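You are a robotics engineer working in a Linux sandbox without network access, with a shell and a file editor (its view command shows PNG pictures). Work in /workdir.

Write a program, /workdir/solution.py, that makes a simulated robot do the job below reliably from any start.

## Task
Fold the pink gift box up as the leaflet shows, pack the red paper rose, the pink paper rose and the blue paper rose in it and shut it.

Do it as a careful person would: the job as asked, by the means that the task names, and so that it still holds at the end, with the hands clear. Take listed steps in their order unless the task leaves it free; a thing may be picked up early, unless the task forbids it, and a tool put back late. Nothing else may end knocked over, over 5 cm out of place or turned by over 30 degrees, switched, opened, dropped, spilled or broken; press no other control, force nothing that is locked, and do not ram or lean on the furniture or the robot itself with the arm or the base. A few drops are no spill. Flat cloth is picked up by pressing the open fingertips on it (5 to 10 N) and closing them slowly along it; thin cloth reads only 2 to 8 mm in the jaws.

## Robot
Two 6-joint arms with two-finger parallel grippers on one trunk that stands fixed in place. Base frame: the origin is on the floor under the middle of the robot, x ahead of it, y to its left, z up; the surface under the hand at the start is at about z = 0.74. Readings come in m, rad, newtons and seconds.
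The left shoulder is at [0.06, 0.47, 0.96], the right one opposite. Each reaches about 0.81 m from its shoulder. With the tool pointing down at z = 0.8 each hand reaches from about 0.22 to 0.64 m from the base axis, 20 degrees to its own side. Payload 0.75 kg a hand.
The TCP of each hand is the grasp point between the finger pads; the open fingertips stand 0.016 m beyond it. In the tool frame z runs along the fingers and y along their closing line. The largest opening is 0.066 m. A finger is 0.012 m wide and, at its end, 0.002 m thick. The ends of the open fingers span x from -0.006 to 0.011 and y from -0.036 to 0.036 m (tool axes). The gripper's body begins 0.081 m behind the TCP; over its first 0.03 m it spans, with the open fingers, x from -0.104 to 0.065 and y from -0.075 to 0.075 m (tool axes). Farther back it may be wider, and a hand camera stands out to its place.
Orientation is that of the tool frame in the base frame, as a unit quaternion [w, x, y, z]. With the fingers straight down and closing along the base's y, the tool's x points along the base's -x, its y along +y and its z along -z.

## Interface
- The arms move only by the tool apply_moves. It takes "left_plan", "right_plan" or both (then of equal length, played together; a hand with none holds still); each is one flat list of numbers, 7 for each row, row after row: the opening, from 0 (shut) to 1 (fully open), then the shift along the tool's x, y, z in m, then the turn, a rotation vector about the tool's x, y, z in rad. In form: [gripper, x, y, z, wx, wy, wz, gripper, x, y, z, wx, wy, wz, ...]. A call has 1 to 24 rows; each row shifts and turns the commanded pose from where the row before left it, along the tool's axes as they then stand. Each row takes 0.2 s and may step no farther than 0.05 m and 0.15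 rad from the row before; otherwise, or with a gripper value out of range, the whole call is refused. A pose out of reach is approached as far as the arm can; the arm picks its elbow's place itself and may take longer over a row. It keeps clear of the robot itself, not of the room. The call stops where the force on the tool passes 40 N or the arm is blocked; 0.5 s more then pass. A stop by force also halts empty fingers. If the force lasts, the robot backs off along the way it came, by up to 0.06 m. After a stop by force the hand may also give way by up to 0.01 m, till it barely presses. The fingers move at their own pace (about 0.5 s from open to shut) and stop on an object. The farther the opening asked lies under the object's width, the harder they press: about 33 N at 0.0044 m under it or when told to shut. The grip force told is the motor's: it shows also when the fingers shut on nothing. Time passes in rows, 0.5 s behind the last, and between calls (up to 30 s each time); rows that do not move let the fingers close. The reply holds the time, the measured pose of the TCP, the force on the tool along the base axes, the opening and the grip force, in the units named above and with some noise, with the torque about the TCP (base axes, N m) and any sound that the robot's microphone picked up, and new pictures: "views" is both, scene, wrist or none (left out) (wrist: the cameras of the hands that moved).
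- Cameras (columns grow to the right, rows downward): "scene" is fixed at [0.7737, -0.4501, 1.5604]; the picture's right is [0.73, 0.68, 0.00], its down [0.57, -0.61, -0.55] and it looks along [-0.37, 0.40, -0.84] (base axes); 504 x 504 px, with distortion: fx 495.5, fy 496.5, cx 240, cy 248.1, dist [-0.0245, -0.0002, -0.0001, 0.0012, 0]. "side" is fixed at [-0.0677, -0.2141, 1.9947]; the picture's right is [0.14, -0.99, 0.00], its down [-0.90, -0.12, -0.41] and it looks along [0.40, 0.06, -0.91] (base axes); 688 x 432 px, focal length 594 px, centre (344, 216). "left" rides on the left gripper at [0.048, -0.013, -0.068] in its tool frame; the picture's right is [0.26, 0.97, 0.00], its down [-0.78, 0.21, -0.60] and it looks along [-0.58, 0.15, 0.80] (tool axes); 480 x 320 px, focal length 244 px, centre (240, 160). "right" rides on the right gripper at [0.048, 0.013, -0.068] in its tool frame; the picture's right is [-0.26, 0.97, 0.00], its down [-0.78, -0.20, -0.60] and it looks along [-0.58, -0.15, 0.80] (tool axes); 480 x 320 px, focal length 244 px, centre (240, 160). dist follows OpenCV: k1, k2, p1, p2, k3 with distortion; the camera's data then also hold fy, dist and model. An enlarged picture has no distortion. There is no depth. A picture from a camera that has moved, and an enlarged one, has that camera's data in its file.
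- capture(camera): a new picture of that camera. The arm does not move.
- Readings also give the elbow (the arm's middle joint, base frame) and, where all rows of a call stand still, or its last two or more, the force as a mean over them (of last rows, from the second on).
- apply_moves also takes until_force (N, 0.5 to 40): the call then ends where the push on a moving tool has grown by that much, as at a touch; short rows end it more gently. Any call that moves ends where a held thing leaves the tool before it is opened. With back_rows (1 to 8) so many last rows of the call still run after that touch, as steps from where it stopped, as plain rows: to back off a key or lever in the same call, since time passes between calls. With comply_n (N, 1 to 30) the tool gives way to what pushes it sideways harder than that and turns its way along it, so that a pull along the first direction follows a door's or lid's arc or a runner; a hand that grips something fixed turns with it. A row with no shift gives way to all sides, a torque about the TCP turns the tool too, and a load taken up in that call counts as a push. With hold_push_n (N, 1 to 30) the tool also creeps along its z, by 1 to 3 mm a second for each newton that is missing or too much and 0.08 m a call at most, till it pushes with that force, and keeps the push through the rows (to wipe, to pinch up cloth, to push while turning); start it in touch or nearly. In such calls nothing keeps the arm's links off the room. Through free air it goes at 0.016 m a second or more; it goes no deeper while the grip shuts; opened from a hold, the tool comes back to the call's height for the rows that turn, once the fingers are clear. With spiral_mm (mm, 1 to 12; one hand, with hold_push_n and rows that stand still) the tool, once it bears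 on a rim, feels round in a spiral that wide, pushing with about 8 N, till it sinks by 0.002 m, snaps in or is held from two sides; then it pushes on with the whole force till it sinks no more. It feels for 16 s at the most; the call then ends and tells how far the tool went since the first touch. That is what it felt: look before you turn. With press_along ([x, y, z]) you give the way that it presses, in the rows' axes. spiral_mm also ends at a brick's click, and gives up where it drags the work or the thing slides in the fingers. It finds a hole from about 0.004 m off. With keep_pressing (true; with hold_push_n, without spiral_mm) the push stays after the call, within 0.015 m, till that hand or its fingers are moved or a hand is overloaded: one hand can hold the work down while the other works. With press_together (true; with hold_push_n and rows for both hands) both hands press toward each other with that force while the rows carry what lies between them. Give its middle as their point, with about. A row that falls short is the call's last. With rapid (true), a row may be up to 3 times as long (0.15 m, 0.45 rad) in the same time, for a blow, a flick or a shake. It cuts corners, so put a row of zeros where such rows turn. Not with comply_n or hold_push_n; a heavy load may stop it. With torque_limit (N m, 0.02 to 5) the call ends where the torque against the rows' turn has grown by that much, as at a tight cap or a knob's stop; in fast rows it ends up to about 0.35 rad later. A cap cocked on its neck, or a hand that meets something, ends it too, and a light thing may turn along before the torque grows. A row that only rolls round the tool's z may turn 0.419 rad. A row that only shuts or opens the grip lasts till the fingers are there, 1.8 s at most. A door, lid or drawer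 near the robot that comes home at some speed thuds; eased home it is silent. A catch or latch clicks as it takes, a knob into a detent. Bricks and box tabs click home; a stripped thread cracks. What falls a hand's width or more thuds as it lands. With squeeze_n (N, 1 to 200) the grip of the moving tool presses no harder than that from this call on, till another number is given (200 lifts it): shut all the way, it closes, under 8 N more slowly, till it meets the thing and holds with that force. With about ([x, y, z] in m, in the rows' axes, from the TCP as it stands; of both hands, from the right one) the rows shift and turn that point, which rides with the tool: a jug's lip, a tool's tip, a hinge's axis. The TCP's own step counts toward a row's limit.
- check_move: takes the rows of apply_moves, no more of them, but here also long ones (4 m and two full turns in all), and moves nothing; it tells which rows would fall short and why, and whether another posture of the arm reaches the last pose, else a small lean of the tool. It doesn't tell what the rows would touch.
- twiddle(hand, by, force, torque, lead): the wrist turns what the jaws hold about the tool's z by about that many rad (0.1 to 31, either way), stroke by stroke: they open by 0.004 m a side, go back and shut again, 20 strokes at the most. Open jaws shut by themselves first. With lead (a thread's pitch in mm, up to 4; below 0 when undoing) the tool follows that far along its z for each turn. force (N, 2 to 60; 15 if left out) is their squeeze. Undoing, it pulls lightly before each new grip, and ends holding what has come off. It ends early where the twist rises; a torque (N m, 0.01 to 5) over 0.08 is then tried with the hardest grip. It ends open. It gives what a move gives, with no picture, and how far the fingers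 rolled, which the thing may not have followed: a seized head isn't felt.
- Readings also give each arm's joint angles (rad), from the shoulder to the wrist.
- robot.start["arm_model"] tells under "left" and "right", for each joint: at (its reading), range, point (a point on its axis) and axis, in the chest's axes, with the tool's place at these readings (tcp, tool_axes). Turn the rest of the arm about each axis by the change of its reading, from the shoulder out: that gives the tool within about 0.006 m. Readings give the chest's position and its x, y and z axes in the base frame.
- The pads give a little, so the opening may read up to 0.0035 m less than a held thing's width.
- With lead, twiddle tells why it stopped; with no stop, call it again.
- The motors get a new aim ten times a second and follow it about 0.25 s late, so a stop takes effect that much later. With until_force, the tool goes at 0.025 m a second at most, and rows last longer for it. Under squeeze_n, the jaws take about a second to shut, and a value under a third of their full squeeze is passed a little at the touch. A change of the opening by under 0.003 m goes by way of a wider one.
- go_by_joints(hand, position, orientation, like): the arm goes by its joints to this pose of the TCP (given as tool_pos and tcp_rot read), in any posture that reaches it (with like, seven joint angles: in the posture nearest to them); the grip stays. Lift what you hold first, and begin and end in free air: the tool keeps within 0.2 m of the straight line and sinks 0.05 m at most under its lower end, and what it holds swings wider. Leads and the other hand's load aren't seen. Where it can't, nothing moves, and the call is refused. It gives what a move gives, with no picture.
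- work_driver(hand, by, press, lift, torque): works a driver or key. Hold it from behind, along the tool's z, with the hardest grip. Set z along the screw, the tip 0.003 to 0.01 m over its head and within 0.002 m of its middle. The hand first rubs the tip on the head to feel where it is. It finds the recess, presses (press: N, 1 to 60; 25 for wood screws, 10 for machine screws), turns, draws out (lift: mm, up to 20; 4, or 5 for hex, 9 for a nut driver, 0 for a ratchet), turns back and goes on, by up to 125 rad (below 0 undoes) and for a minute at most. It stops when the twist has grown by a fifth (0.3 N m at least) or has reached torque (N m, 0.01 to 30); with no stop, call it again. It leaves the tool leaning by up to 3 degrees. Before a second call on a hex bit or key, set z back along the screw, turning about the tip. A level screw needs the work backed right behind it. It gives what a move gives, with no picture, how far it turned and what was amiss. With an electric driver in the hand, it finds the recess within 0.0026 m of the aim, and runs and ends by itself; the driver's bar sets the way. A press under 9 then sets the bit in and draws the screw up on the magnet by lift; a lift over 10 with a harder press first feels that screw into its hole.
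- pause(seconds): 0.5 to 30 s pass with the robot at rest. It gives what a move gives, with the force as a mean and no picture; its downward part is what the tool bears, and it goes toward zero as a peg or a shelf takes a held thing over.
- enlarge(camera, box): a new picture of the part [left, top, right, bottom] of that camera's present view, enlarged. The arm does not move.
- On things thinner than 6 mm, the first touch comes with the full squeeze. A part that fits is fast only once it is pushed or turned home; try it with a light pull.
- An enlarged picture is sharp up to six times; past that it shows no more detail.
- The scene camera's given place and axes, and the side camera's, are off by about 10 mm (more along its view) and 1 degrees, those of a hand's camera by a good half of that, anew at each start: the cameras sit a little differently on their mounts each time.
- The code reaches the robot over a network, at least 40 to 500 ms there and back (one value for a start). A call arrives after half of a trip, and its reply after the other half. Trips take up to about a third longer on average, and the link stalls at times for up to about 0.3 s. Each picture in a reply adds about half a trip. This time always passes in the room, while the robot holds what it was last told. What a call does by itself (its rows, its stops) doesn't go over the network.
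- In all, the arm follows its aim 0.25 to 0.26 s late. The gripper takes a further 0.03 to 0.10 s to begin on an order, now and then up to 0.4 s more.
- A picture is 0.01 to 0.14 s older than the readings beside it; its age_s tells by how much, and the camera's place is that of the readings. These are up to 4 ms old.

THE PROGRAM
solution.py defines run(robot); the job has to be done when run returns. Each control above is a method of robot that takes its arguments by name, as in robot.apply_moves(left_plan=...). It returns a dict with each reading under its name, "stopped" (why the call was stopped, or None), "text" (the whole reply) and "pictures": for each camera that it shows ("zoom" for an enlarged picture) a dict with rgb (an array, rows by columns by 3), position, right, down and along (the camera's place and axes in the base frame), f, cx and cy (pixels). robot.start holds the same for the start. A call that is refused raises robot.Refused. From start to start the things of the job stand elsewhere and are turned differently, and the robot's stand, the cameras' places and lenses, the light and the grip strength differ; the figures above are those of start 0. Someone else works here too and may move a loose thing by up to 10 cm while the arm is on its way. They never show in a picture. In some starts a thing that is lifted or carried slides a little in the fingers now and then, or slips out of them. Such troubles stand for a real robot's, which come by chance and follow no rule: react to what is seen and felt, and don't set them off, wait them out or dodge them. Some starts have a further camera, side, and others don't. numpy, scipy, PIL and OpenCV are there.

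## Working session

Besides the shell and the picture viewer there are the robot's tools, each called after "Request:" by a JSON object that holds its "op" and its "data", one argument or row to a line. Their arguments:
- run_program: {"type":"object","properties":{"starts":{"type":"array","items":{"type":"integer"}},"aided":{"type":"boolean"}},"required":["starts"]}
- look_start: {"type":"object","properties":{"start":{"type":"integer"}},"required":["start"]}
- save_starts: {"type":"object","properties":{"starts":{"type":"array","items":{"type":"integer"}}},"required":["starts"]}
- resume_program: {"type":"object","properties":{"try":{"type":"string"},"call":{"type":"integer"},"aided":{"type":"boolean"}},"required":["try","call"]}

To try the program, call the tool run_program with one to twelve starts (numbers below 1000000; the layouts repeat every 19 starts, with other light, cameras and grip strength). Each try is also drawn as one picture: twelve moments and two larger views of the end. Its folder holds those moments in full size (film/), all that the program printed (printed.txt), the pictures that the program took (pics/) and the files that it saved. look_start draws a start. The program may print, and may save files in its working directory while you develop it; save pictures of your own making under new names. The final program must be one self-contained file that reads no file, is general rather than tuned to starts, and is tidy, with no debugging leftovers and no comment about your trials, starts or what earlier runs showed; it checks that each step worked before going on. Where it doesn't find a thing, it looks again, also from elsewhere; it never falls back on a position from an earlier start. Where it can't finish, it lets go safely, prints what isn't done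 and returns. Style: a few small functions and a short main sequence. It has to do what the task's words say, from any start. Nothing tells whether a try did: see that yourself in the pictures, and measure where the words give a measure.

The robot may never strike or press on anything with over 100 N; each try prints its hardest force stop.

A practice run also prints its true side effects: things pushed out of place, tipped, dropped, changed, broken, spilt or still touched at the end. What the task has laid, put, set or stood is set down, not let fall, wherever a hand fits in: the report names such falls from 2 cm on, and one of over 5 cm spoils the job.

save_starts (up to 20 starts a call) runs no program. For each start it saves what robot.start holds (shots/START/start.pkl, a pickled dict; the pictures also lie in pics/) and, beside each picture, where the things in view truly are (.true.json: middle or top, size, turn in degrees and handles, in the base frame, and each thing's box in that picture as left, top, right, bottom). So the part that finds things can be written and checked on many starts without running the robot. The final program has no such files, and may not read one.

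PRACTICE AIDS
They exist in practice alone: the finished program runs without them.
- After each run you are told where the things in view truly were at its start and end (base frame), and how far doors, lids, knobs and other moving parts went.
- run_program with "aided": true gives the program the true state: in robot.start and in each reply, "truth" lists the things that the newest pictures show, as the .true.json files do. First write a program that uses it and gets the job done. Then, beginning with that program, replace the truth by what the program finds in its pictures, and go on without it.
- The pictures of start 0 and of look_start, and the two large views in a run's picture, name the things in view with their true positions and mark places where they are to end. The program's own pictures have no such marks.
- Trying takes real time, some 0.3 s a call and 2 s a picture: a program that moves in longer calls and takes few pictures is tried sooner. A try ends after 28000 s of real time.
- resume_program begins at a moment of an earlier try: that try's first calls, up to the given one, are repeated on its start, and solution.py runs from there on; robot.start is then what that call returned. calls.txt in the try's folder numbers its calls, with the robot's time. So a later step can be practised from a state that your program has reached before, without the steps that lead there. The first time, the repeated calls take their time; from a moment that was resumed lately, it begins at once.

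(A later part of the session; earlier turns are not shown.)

View /workdir/tmp/a.png

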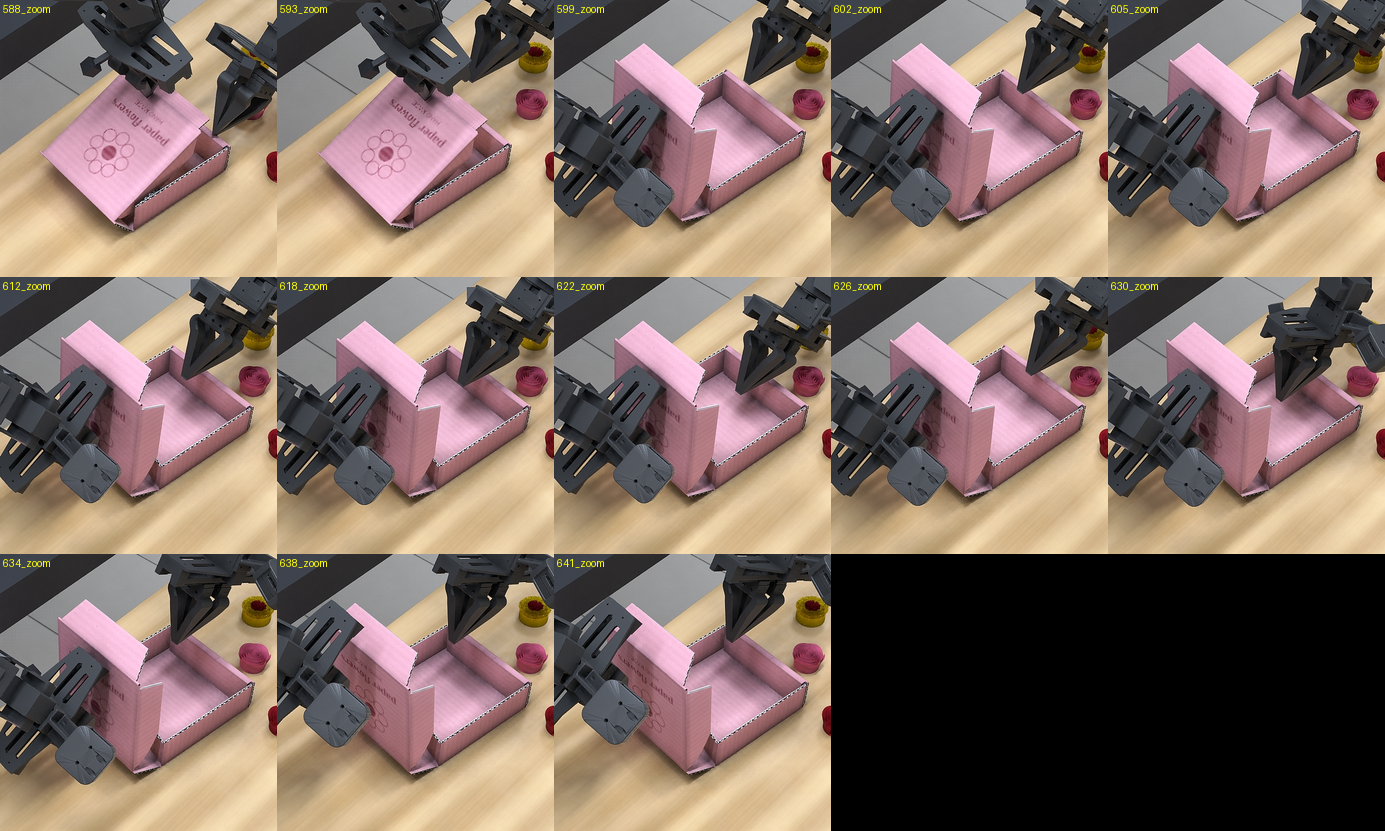

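```bash
cd /workdir && ls && ls dev && wc -l dev/core.py dev/vision.py dev/flat.py dev/fold.py dev/dbg.py
```

```text
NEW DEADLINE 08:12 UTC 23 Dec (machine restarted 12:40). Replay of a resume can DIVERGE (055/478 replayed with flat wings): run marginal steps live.
run_program runs starts in PARALLEL (sim 1.45x faster than real); reply costs ~900 tokens per start. Small grip changes don't drop a held rose.
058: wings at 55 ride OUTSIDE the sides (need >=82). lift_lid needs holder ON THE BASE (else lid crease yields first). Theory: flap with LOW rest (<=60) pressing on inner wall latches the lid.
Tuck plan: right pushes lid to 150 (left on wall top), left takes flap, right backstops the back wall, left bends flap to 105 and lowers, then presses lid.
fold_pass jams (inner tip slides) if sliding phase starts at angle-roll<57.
dev
dry.py
geom.py
mk.sh
pics
rect.py
runs
shots
show.sh
solution.py
start0
sum.sh
tile.py
tmp
PARTS
cal1.py
cal2.py
core.py
dbg.py
e1.py
e10.py
e11.py
e12.py
e13.py
e14.py
e15.py
e16.py
e17.py
e18.py
e19.py
e2.py
e20.py
e21.py
e22.py
e23.py
e24.py
e25.py
e26.py
e3.py
e4.py
e5.py
e6.py
e7.py
e8.py
e9.py
fing.py
flat.py
fold.py
kin0.py
lib.py
ortho.py
t1.py
t2.py
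vis0.py
vision.py
  302 dev/core.py
  123 dev/vision.py
   98 dev/flat.py
  297 dev/fold.py
   83 dev/dbg.py
  903 total
```

```bash
cd /workdir && cat dev/core.py
```

```text
"""Folds the pink gift box as its leaflet shows, packs the three paper roses and shuts it."""
import re
from copy import copy

import cv2
import numpy as np
from scipy.ndimage import map_coordinates
from scipy.optimize import least_squares
from scipy.spatial.transform import Rotation

MM = 0.001
HANDS = ("left", "right")
TABLE_Z = 0.74
FULL_OPENING = 0.066
TIP = np.array([3.2, 0.0, 16.0]) * MM     # middle of the shut fingertips, tool frame
DOWN = np.diag([-1.0, 1.0, -1.0])         # the tool's axes with the fingers straight down


class Failed(Exception):
    """A step could not be done."""


# ---------------------------------------------------------------- geometry

def turn(vector):
    """Rotation matrix of a rotation vector."""
    return cv2.Rodrigues(np.asarray(vector, float))[0]


def turn_vector(matrix):
    return Rotation.from_matrix(matrix).as_rotvec()


def about(axis, degrees):
    """Rotation matrix about x, y or z (0, 1, 2)."""
    return turn(np.eye(3)[axis] * np.radians(degrees))


def frame(rotation=np.eye(3), origin=(0, 0, 0)):
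    result = np.eye(4)
    result[:3, :3], result[:3, 3] = rotation, origin
    return result


def twist(six):
    return frame(turn(six[:3]), six[3:])


def pivot(point, vector):
    """Frame that turns about an axis through a point."""
    rotation = turn(vector)
    return frame(rotation, point - rotation @ point)


def inverse(pose):
    return frame(pose[:3, :3].T, -pose[:3, :3].T @ pose[:3, 3])


def carry(pose, points):
    return np.asarray(points) @ pose[:3, :3].T + pose[:3, 3]


def unit(vectors):
    vectors = np.asarray(vectors, float)
    return vectors / (np.linalg.norm(vectors, axis=-1, keepdims=True) + 1e-12)


def gap(start, end):
    """Shift and turn (base axes) that lead from one pose to another."""
    return np.r_[end[:3, 3] - start[:3, 3], turn_vector(end[:3, :3] @ start[:3, :3].T)]


def camera_frame(picture):
    axes = Rotation.from_matrix(np.c_[picture["right"], picture["down"], picture["along"]])
    return frame(axes.as_matrix(), picture["position"])


def lifted(pose, height):
    return frame(origin=(0, 0, height)) @ pose


def nudged(pose, six):
    return frame(turn(six[3:]) @ pose[:3, :3], pose[:3, 3] + six[:3])


# ---------------------------------------------------------------- arms

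STIFFNESS = np.array([50.0, 320, 240, 45, 110, 20])          # of the joints, N m per rad
STICTION = np.array([2.5, 12, 5.5, 3, 5, 3]) * 1e-3          # by how much a moving joint trails, rad
MOST_TRIM = np.repeat([0.008, 0.02], 3)
NO_PUSH = np.zeros(6)


class Arm:
    """Kinematics of one arm. Its poses are those of the point between the fingertips."""

    def __init__(self, start, name):
        model = start["arm_model"][name]
        self.name = name
        self.used = [i for i, (low, high) in enumerate(model["range"]) if high > low]
        chest = np.array(start["chest position"])
        self.points = np.array(model["point"])[self.used] + chest
        self.axes = unit(np.array(model["axis"])[self.used])
        self.zero = np.array(model["at"])[self.used]
        self.limits = np.array(model["range"])[self.used] + [0.06, -0.06]
        axes = Rotation.from_matrix(np.array(model["tool_axes"]).T).as_matrix()
        self.home = frame(axes, model["tcp"] + chest) @ frame(origin=TIP)
        self.errors = np.zeros(18)      # of the joints' zeros, the arm's foot and the camera's mount
        self.read(start)
        self.rest()
        self.aim = frame(DOWN, self.reading[:3, 3])
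        self.camera = inverse(self.reading) @ camera_frame(start["pictures"][name])
        self.grip = min(1.0, self.opening / FULL_OPENING)

    def read(self, reply):
        w, x, y, z = reply[self.name + "_tcp_rot"]
        tool = frame(Rotation.from_quat([x, y, z, w]).as_matrix(), reply[self.name + "_tool_pos"])
        self.reading = tool @ frame(origin=TIP)
        self.joints = np.array(reply[self.name + "_joint angles"])[self.used]
        self.opening, self.squeeze = reply[self.name + "_opening"], reply[self.name + "_gripper_force"]
        self.load = np.r_[reply[self.name + "_force"], reply[self.name + "_wrist_torque"]]

    def rest(self):
        """The commanded pose has become the measured one."""
        self.aim, self.goal, self.push = self.reading, self.pose, NO_PUSH
        self.planned, self.heading, self.trim = self.solve(self.reading, self.joints), np.zeros(6), np.zeros(6)

    def learn(self, miss):
        """Later moves make up for this miss (shift and turn from the goal)."""
        trim = np.clip(self.trim - miss, -MOST_TRIM, MOST_TRIM)
        miss, self.trim = self.trim - trim, trim
        self.goal = nudged(self.goal, miss)
        self.planned = self.reach(self.goal, self.planned)[1]

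    def correct(self, errors):
        self.errors = errors
        self.goal = self.correction(self.planned) @ self.forward(self.planned)[0]

    def links(self, joints):
        result = [np.eye(4)]
        for point, axis, angle in zip(self.points, self.axes, joints - self.zero):
            result.append(result[-1] @ pivot(point, axis * angle))
        return result

    def correction(self, joints, errors=None):
        """Frame that takes what is read at these joint angles to where it truly is."""
        errors = self.errors if errors is None else errors
        foot = frame(origin=self.points[1]) @ twist(errors[6:12]) @ frame(origin=-self.points[1])
        return foot @ self.links(joints + errors[:6])[-1] @ inverse(self.links(joints)[-1])

    @property
    def pose(self):
        return self.correction(self.joints) @ self.reading

    def forward(self, joints):
        """The pose at these joint angles, and its slope."""
        links = self.links(joints)
        pose = links[-1] @ self.home
        axes = np.array([link[:3, :3] @ axis for link, axis in zip(links, self.axes)])
        points = np.array([carry(link, point) for link, point in zip(links, self.points)])
        return pose, np.c_[np.cross(axes, pose[:3, 3] - points), axes].T

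    def solve(self, pose, joints):
        """Joint angles near the given ones at which the arm reads this pose, or None."""
        for _ in range(40):
            now, slope = self.forward(joints)
            miss = gap(now, pose)
            if np.abs(miss).max() < 1e-4:
                return joints
            step = np.linalg.solve(slope.T @ slope + 1e-5 * np.eye(6), slope.T @ miss)
            joints = np.clip(joints + step / max(1, np.abs(step).max() / 0.3), *self.limits.T)
        return None

    def reach(self, pose, joints):
        """What the arm reads at a true pose, and its joint angles there."""
        for _ in range(2):
            reading = inverse(self.correction(joints)) @ pose
            joints = self.solve(reading, joints)
            if joints is None:
                raise Failed(f"the {self.name} arm does not reach {np.round(pose[:3, 3], 3)}")
        return reading, joints

    def row(self, pose, grip, push):
        """Plans a row to a true pose, allowing for the joints' friction and for how they give under the push."""
        reading, joints = self.reach(pose, self.planned)
        change = 0.6 if push[2] < -15 else 2
        self.heading = np.clip(self.heading + np.clip((joints - self.planned) / 0.002, -change, change), -1, 1)
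        slope = self.forward(joints)[1]
        friction = np.linalg.solve(slope @ slope.T + 1e-6 * np.eye(6), slope @ (STICTION * STIFFNESS * self.heading))
        friction[2] *= np.clip(1 + push[2] / 15, 0, 1)
        aim = nudged(reading, slope @ (slope.T @ (friction + push) / STIFFNESS) + self.trim)
        move = frame(origin=TIP) @ inverse(self.aim) @ aim @ frame(origin=-TIP)
        self.aim, self.goal, self.grip, self.push, self.planned = aim, pose, grip, push, joints
        return [grip, *move[:3, 3], *turn_vector(move[:3, :3])]


class Rig:
    """Moves the arms along true poses and takes pictures with true camera poses."""

    def __init__(self, robot):
        self.robot = robot
        self.arms = {hand: Arm(robot.start, hand) for hand in HANDS}
        self.reply = robot.start

    def note(self, reply):
        self.reply = reply
        for arm in self.arms.values():
            arm.read(reply)

    def rows(self, paths, step, swing):
        """Cuts paths of (pose, grip, push) into rows, each with the arm's state after it and its leg of the path."""
        arms = {hand: copy(self.arms[hand]) for hand in paths}
        rows = {hand: [] for hand in paths}
        for leg, goals in enumerate(zip(*paths.values())):
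            starts = [copy(arm) for arm in arms.values()]
            ways = [gap(start.goal, goal[0]) for start, goal in zip(starts, goals)]
            count = int(max(max(np.linalg.norm(way[:3]) / step, np.linalg.norm(way[3:]) / swing,
                                np.linalg.norm(goal[2][:3] - start.push[:3]) / 8)
                            for start, way, goal in zip(starts, ways, goals)) + 0.95) or 1
            for hand, start, way, (_, grip, push) in zip(paths, starts, ways, goals):
                for share in np.arange(1, count + 1) / count:
                    row = arms[hand].row(nudged(start.goal, way * share), start.grip + (grip - start.grip) * share,
                                         start.push + (push - start.push) * share)
                    rows[hand].append((row, copy(arms[hand]), leg))
        for hand in paths:      # the fingers are quicker than the arm: they keep a row behind
            grips = [self.arms[hand].grip] + [state.grip for _, state, _ in rows[hand]]
            for grip, (row, _, _) in zip(grips, rows[hand][:-1]):
                row[0] = grip
        return rows

    def move(self, paths, step=0.03, swing=0.1, **options):
        """Plays the paths together. Tells whether they ran to their end."""
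        rows = self.rows(paths, step, swing)
        for first in range(0, len(next(iter(rows.values()))), 24):
            parts = {hand: rows[hand][first:first + 24] for hand in rows}
            plans = {hand + "_plan": [float(x) for row, *_ in part for x in row] for hand, part in parts.items()}
            reply = self.robot.apply_moves(**plans, **options)
            short = re.search(r"out of reach.*?row (\d+)", reply["text"])
            stop = re.search(r"in row (\d+)", reply["stopped"] or "") or short
            for hand, part in parts.items():
                row, state, self.leg = part[min(int(stop[1]), len(part)) - 1 if stop else -1]
                vars(self.arms[hand]).update(vars(state), grip=row[0])
            self.note(reply)
            for hand in parts if reply["stopped"] else ():
                self.arms[hand].rest()
            if reply["stopped"] or short:
                return False
        return True

    def follow(self, hand, path, **options):
        """Like move, but goes on where the call ended only because the card no longer pressed on the fingers."""
        for _ in range(5):
            if self.move({hand: path}, **options):
                return True
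            if "left the tool" not in (self.reply["stopped"] or ""):
                break
            pose, _, push = path[self.leg]
            path = [(pose, self.arms[hand].grip, push)] + path[self.leg:]
        return False

    def go(self, hand, *poses, grip=None, push=NO_PUSH, **options):
        grip = self.arms[hand].grip if grip is None else grip
        return self.move({hand: [(pose, grip, push) for pose in poses]}, **options)

    def fly(self, hand, *poses, **options):
        """A move through free air, which also tells how far the arm hangs off its goal."""
        arm = self.arms[hand]
        if self.go(hand, *poses, **options):
            arm.learn(gap(arm.goal, arm.pose))

    def hop(self, hand, pose, height=0.075, **options):
        """Up to this height over the table, across with the wrist turning the way it can, and down to the pose."""
        arm = self.arms[hand]
        start, end = (lifted(p, max(0, TABLE_Z + height - p[2, 3])) for p in (arm.goal, pose))
        joints = arm.reach(end, arm.planned * [1, 1, 1, 0, 1, 0])[1]
        middle = frame(arm.forward((arm.planned + joints) / 2)[0][:3, :3], (start[:3, 3] + end[:3, 3]) / 2)
        if abs(joints[5] - arm.planned[5]) > 2:
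            self.fly(hand, start, middle, end, **options)
        elif np.abs(gap(start, end)[:2]).max() > 0.02:
            self.fly(hand, start, end, **options)
        if np.abs(gap(arm.goal, pose)).max() > 0.002:
            self.fly(hand, pose, **options)

    def insist(self, poses, leads, tolerance=0.003, rounds=4):
        """Brings the hands to these poses against a force that yields: each aim leads its hand by as much as that lags."""
        for _ in range(rounds):
            self.move({hand: [(frame(origin=leads[hand]) @ pose, self.arms[hand].grip, NO_PUSH)] for hand, pose in poses.items()},
                      step=0.008)
            lags = {hand: gap(self.arms[hand].pose, pose)[:3] for hand, pose in poses.items()}
            for hand, lag in lags.items():
                leads[hand] = np.clip(leads[hand] + lag, -0.035, 0.035)
            if np.linalg.norm(list(lags.values()), axis=1).max() < tolerance:
                break

    def wait(self, seconds):
        self.note(self.robot.pause(seconds=seconds))

    def look(self, camera):
        if camera in HANDS:
            self.wait(0.6)
        picture = self.robot.capture(camera=camera)["pictures"][camera]
        return View(picture, self.arms.get(camera))
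```

```bash
cd /workdir && cat dev/fold.py
```

```text
def hinge_frame(box, point, outward):
    """x outward across the hinge, z up; origin on the table under the hinge"""
    return box @ frame(about(2, outward), np.r_[point, 0] * MM)

def straddle(hinge, spin, back, roll, opening, force=0, lift=0, pinch=0):
    """The inner fingertip stands on the card, back mm behind the hinge; the hand is rolled inward about it."""
    inner = np.array([-back, 0, 2.5 + lift])
    across = about(1, -roll)[:, 0]
    pose = hand_pose(hinge, inner + across * (opening / 2 + 1.4), (-roll, 0), spin)
    down = np.array([0, 0, -force])
    return pose, np.clip((opening - pinch) / 66, 0, 1), np.r_[down, np.cross(carry(hinge, inner * MM) - pose[:3, 3], down)]

def panel_edge(depth, back, angle):
    """The panel's outer corner, seen from the inner fingertip."""
    a = np.radians(angle)
    return np.array([back + depth * np.cos(a) + 1.25 * np.sin(a), depth * np.sin(a) - 1.25 * np.cos(a) - 1.25])

def carrying_roll(depth, back, start, angle):
    """Roll that keeps the edge, met at the angle start, at the same place on the outer finger."""
    x, z = panel_edge(depth, back, start)
    up = z + x * np.radians(2.3)
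    x, z = panel_edge(depth, back, angle)
    return np.degrees(np.arctan2(z, x) - np.arcsin(up / np.hypot(x, z)))

def touching_opening(depth, back, angle, roll):
    """Opening at which the outer finger touches the panel."""
    a, r = np.radians([angle, roll])
    x, z = panel_edge(depth, back, angle)
    by_edge = x * np.cos(r) + z * np.sin(r) - 0.08 * (z * np.cos(r) - x * np.sin(r))
    by_tip = (back * np.sin(a) + 1.25 * (1 + np.cos(a))) / np.sin(a - r) if angle - roll > 80 else 0
    return max(by_edge, by_tip) - 1.4

SEATED = -2.6
def tip_heights(arm, hinge):
    """Heights (mm) of the inner and the outer fingertip."""
    tips = carry(inverse(hinge) @ arm.pose, np.outer([1, -1], [0, arm.opening / 2, 0]))
    return tips[np.argsort(tips[:, 0]), 2] / MM

def fold_steps(depth, back, start, top, most_roll):
    """Panel angles and hand rolls of a pass: the edge is first carried on the outer finger, then it slides along it."""
    roll, steps = 0, []
    for angle in np.linspace(start, top, int((top - start) / 3) + 2)[1:]:
        if angle - roll < 57:
            roll = carrying_roll(depth, back, start, angle)
            if roll > most_roll + 1:
                break
        else:
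            x, z = panel_edge(min(0.72 * depth, back - 9), back, angle)
            roll = min(most_roll, roll + 1.8, np.degrees(np.arctan2(z, x)) if angle > 120 else 90)
            x, z = panel_edge(depth, back, angle)
            if x + (z - 2) * np.tan(np.radians(roll + 4)) < 1.5:
                break
        steps.append((angle, roll))
    return steps[::-2][::-1]


def fold_pass(rig, hand, hinge, spin, depth, start, top, most_roll, st=lambda t: 0):
    arm, press = rig.arms[hand], 27
    back = min(46, 63 - depth * (np.cos(np.radians(start)) - 0.05 * np.sin(np.radians(start))))
    seated, reach = SEATED if start < 8 else -1.1, back

    def stance(*numbers, **more):
        return straddle(hinge, spin, back, *numbers, **more)

    def bend(steps, pinch):
        return rig.follow(hand, [stance(roll, touching_opening(depth, reach, angle, roll), press - np.interp(angle, [100, 130], [0, 6]),
                                        pinch=np.interp(angle - roll, [15, 25, 35, 50], pinch)) for angle, roll in steps])

    def felt(angle, roll):
        return (arm.opening / MM + arm.squeeze / 20 - touching_opening(depth, reach, angle, roll)) / np.cos(np.radians(roll))
    rig.hop(hand, stance(seated, 66, lift=50)[0], grip=1)
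    rig.fly(hand, stance(seated, 66, lift=7)[0])
    rig.move({hand: [stance(seated, 66, lift=1), stance(seated, 66, press)]})
    press -= np.clip(arm.load[2] - 27, 0, 8)
    st('press')
    if start < 3.5 and arm.load[2] > 15:
        arm.correct(arm.errors - np.eye(18)[11] * np.clip(tip_heights(arm, hinge)[0] - 2.5, -3, 3) * MM)
    pinch = [5, 3.3, 2.7, 2] if start < 8 else [3.5, 2.5, 1.5, 0] if start < 24 else [1.5, 1.5, 1, 0]
    for roll in (seated, seated, -2.0, -1.2) if start < 8 else [seated] * (2 if start < 24 else 1):
        bend([(start, roll)], pinch)
        reach += felt(start, roll) * (start < 24)
        st(f'close {roll}')
    steps = fold_steps(depth, reach, start, top, most_roll)
    for part in np.split(steps, [1, 2, 3, 5, 8] if start < 8 else []):
        if len(part) == 0:
            break
        bend(part, pinch)
        angle, roll = part[-1]
        st(f'at {angle:.0f} {roll:.0f} reach {reach:.1f}')
        if start < 8 and arm.squeeze < 2:
            break
        reach += felt(angle, roll)
    else:
        st(f'top {angle:.0f} {roll:.0f}')
        for _ in range(5 * (angle > 145)):
            if arm.pose[2, 3] < arm.goal[2, 3] + 0.0025:
                break
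            rig.wait(2); st('wait')
        rig.wait(5 if angle > 125 else 3)
    opening = arm.opening / MM
    rig.follow(hand, [stance(roll, o, 14) for o in np.linspace(opening, 66, int((66 - opening) / 10) + 2)]
               + [stance(roll, 66, lift=4), stance(roll, 66, lift=30), stance(0, 66, lift=50)])
    st('off')

def pressing(force):
    return np.array([0, 0, -force, 0, 0, 0.0])

def hold(rig, hand, box, point, lean=30, force=20):
    """Presses the box on the table with the shut fingers, leaning toward the hand's own side."""
    side = 1 if hand == "left" else -1
    def at(height):
        return hand_pose(box, (*point, height), (0, side * lean), side * 90)
    rig.hop(hand, at(50), grip=0)
    rig.fly(hand, at(9))
    rig.move({hand: [(at(3), 0, NO_PUSH), (at(3), 0, pressing(force))]})

def let_go(rig, hand):
    pose = rig.arms[hand].goal
    rig.go(hand, lifted(pose, 0.004), lifted(pose, 0.08))

def fold_ear(rig, hand, box, sx, sy, top, st):
    """sx, sy: the signs of the ear's corner."""
    def at(angle, height=24):
        a = np.radians(angle)
        return hand_pose(box, (sx * (71.5 - 36 * np.sin(a)), sy * (73.3 + 36 * np.cos(a)), height), (0, 0), sx * sy * (angle - 90))
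    over = frame(origin=box[:3, 0] * sx * 0.011)
    rig.hop(hand, hand_pose(box, (sx * 60, sy * 110, 75)), grip=0.7)
    rig.fly(hand, over @ at(0, 60))
    rig.fly(hand, over @ at(0))
    rig.go(hand, at(0), grip=0.01, step=0.004); st('pinch')
    rig.go(hand, *[at(a) for a in np.linspace(0, 70, 6)[1:]], swing=0.14); st('half')
    rig.go(hand, *[at(a) for a in np.linspace(70, top, 6)[1:]], swing=0.14); st('top')
    rig.wait(5)
    rig.go(hand, *[at(a) for a in np.linspace(top, 88, 4)[1:]], swing=0.14)
    rig.go(hand, at(88), grip=0.35)
    rig.go(hand, at(88, 75)); st('off')

def shift_box(rig, box, target, sx, angle, hand="right"):
    """Slides the box by the raised side that stands at this angle."""
    def at(place, lift=0):
        a = np.radians(angle)
        return lifted(hand_pose(place, (sx * (71.5 + 23 * np.cos(a)), -20, 24), (sx * (90 - angle), 0), 90), lift * MM)
    rig.hop(hand, at(box, 40), grip=0.45)
    rig.fly(hand, at(box))
    rig.go(hand, at(box), grip=0)
    rig.go(hand, at(box, 2), at(target, 2), step=0.015, swing=0.05)
    rig.go(hand, at(target), grip=0.45)
    rig.go(hand, at(target, 55))


def heading(degrees):
    return np.array([np.cos(np.radians(degrees)), np.sin(np.radians(degrees))])

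def wall_point(angles, along, out=1.25):
    """(Y, Z) on the inner wall, this far from its crease; the angles are those of front wall, wall top and inner wall."""
    wall, top, inner = np.cumsum(angles)
    return [76.5, 1.25] + 43.2 * heading(wall) + 6.7 * heading(top) + along * heading(inner) + out * heading(inner - 90)

def front_stance(box, tip, lean, opening, finger=0, aside=0):
    """The tip of the finger toward the lid (-1) or away from it (1), or their middle (0), is at (Y, Z)."""
    middle = tip - finger * opening / 2 * heading(-lean)
    return hand_pose(box, (38 * aside, *middle), (10 * aside, lean)), np.clip(opening / 66, 0, 1), NO_PUSH

def table_pose(point, height, lean=(0, 0), spin=0):
    return hand_pose(planar(*point, 0), (0, 0, height), lean, spin)

def pick(rig, hand, pose):
    rig.hop(hand, lifted(pose, 0.045), grip=1)
    rig.fly(hand, pose)
    rig.go(hand, pose, grip=0, squeeze_n=5)
    state(rig, np.eye(4), 'grip', hand)
    rig.go(hand, lifted(pose, 0.08))
    state(rig, np.eye(4), 'up', hand)

def put(rig, hand, pose, room=8):
    arm = rig.arms[hand]
    rig.hop(hand, lifted(pose, 0.05), 0.085)
    rig.fly(hand, lifted(pose, 0.008))
    rig.go(hand, pose)
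    state(rig, np.eye(4), 'down', hand)
    rig.go(hand, pose, grip=min(1, (arm.opening + room * MM) / FULL_OPENING), squeeze_n=200)
    rig.go(hand, lifted(pose, 0.08))

def raise_front(rig, box, bent, st):
    def scoop(bend, off=0):
        tip = wall_point((0, 3, bend - 3), 40.5) - np.interp(bend, [20, 70], [9, 15]) * heading(67) + [off, 0]
        return front_stance(box, tip, 20, 26, 1)

    def pinched(wall, lean, opening=0, force=0):
        return *front_stance(box, wall_point((wall, 3, 87 - lean - wall), 25, 0), lean, opening)[:2], pressing(force)
    rig.hop("left", lifted(scoop(bent, 8)[0], 0.04), grip=0.4, squeeze_n=200)
    rig.fly("left", scoop(bent, 8)[0])
    rig.move({"left": [scoop(bend) for bend in np.linspace(bent, 68, 6)]}); st('scoop')
    rig.move({"left": [pinched(0, 20, 3), pinched(0, 20)]}, step=0.005); st('pinch')
    rig.move({"left": [pinched(0, lean, force=14) for lean in (15, 5, -5, -15, -22)]}); st('bend')
    rig.wait(4); st('bent')
    rig.move({"left": [pinched(wall, -10) for wall in range(0, 41, 10)]}); st('40')
    rig.move({"left": [pinched(wall, -10) for wall in range(50, 81, 10)]}); st('80')
    rig.wait(4)
    rig.move({"left": [pinched(wall, -10) for wall in (70, 60, 50)] + [pinched(48, -10, 30)]})
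    rig.go("left", lifted(rig.arms["left"].goal, 0.05)); st('off')

def roll_front(rig, box, angles, st):
    def pushing(angles, off=(0, 0)):
        return front_stance(box, wall_point(angles, 28, 2.5) + off, 22, 48, -1, 1)

    def rolling(slope):
        top, lean = np.interp(slope, [175, 240], [20, 50]), np.interp(slope, [185, 230], [20, 4])
        tip = wall_point((91, top, slope - 91 - top), 29, 3)
        wall = np.interp(slope, [170, 195], [90, 78])
        return front_stance(box, tip, lean, (wall - tip[0]) / np.cos(np.radians(lean)), -1, 1)

    def closing(opening, height):
        return front_stance(box, np.array([78, height]), 3, opening, 1, 1)
    start, grip, _ = pushing(angles, (12, 0))
    rig.hop("left", lifted(start, 0.04), 0.11, grip=grip)
    rig.fly("left", start)
    rig.move({"left": [pushing((55, 10, 48)), pushing((72, 13, 54)), pushing((90, 17, 58))]}, step=0.012); st('wall 90')
    for slopes in ((175, 180, 185, 190, 195), (205, 215, 225, 232)):
        rig.follow("left", [rolling(slope) for slope in slopes], step=0.012); st(f'slope {slopes[-1]}')
    rig.follow("left", [closing(*p) for p in ((23, 25), (20, 24), (16, 24))]); st('closing')
    rig.follow("left", [closing(*p) for p in ((12, 24), (8, 24))]); st('closed')

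def press_top(rig, box, st):
    def at(height):
        return hand_pose(box, (-50, 71, height), (-12, -15), -90)
    rig.go("right", hand_pose(box, (0, -30, 70), (0, -30), -90), hand_pose(box, (-50, -10, 70), (-12, -15), -90))
    rig.fly("right", at(70))
    rig.fly("right", at(55))
    for force in (0, 10, 18, 26):
        rig.go("right", at(46), push=pressing(force)); st(f'press {force}')
    rig.go("right", at(48), at(70), hand_pose(box, (-50, -40, 80), (-12, -15), -90))
    pose = rig.arms["left"].pose
    rig.go("left", pose, grip=0.6); st('open')
    rig.go("left", lifted(pose, 0.06)); st('done')

def lid_point(wall, lid, along, out=1.25):
    """(Y, Z) on the lid, this far from its crease; the angles are those of the back wall and the lid."""
    return ([76.5, 1.25] + 43.5 * heading(wall) + along * heading(wall + lid) + out * heading(wall + lid - 90)) * [-1, 1]

def lift_lid(rig, box, flap, st):
    def pinching(wall, opening=0):
        grip = lid_point(wall, 0, 142.7, 0) + 16 * heading(180 - wall - flap)
        return hand_pose(box, (0, *grip), (0, min(wall + flap - 88, 48))), opening / 66, NO_PUSH
    rig.hop("right", pinching(0)[0] @ frame(origin=(0, 0, -0.035)), grip=0.4)
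    rig.fly("right", pinching(0)[0])
    rig.move({"right": [pinching(0)]}); st('pinch')
    rig.follow("right", [pinching(wall) for wall in range(5, 46, 5)]); st('45')
    rig.wait(5)
    rig.follow("right", [pinching(wall) for wall in (38, 31, 25)] + [pinching(24, 30)])
    pose = rig.arms["right"].goal
    rig.go("right", pose @ frame(origin=(0, 0, -0.04))); st('off')

def pushing_lid(box, slope, off=0, forward=0):
    wall = min(slope - 5, 90)
    lean = np.interp(slope, [25, 90, 150, 180], [-48, -25, -20, -10])
    corner = lid_point(wall, slope - wall, 142.7, 1.25 + off)
    tip = corner + 18 * heading(-max(slope, 105 + lean)) + [forward - 5, 0]
    return hand_pose(box, (-20, *tip), (0, lean), 90), 0, NO_PUSH

def push_lid(rig, box, start, end, st):
    first = pushing_lid(box, start)[0]
    behind = frame(origin=-box[:3, 1] * 0.025) @ first
    rig.hop("right", behind, first[2, 3] - TABLE_Z + 0.08, grip=0)
    for slopes in np.array_split(np.arange(start, end + 1, 6), 3):
        rig.follow("right", [pushing_lid(box, slope) for slope in slopes]); st(f'lid {slopes[-1]}')

def flap_point(slope, flap, depth):
    """(Y, Z) on the flap's outer face while the back wall is up."""
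    return lid_point(90, slope - 90, 142.7, 0) + depth * heading(180 - slope - flap) + 1.25 * heading(270 - slope - flap)

def tuck_flap(rig, box, flap, st):
    def guiding(slope, flap, off=(0, 0)):
        return hand_pose(box, (0, *(flap_point(slope, flap, 22) + 1.4 * heading(45) + off)), (0, 42))

    def backing(off=0):
        return hand_pose(box, (0, -79.2 - off, 37), (0, -35))

    def top(height):
        return hand_pose(box, (0, 52, height), (0, 25))
    pose = rig.arms["left"].goal
    rig.go("left", lifted(pose, 0.004), frame(origin=box[:3, 1] * 0.05) @ lifted(pose, 0.02))
    rig.fly("left", guiding(150, flap, (60, 20)), guiding(150, flap, (10, 25)))
    rig.go("left", guiding(150, flap), guiding(155, flap), step=0.01); st('left has it')
    rig.go("right", lifted(rig.arms["right"].goal, 0.03), lifted(backing(15), 0.07))
    rig.fly("right", backing(12))
    leads = {hand: np.zeros(3) for hand in HANDS}
    for slope, bend, tolerance in ((155, flap, 3), (156, 72, 4), (157, 88, 4), (158, 104, 1.5), (164, 104, 2), (169, 104, 2)):
        rig.insist({"left": guiding(slope, bend), "right": backing()}, leads, tolerance * MM, 6); st(f'tuck {slope} {bend} {np.round(leads["left"]*1e3)} {np.round(leads["right"]*1e3)}')
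    rig.move({"left": [(guiding(169, 104, off), 0, NO_PUSH) for off in ((5, 1), (25, 15))], "right": [(backing(), 0, NO_PUSH)] * 2}, step=0.006); st('let go')
    rig.go("left", hand_pose(box, (0, 85, 95), (0, 35)), top(95))
    rig.move({"left": [(top(60), 0, NO_PUSH), (top(45), 0, NO_PUSH), (top(44), 0, pressing(8))]}, step=0.008); st('shut')
    rig.wait(5)
    rig.go("left", top(47), top(100)); st('left off')
    rig.go("right", backing(5), backing(30), step=0.01)
    rig.go("right", lifted(backing(30), 0.08)); st('right off')
```

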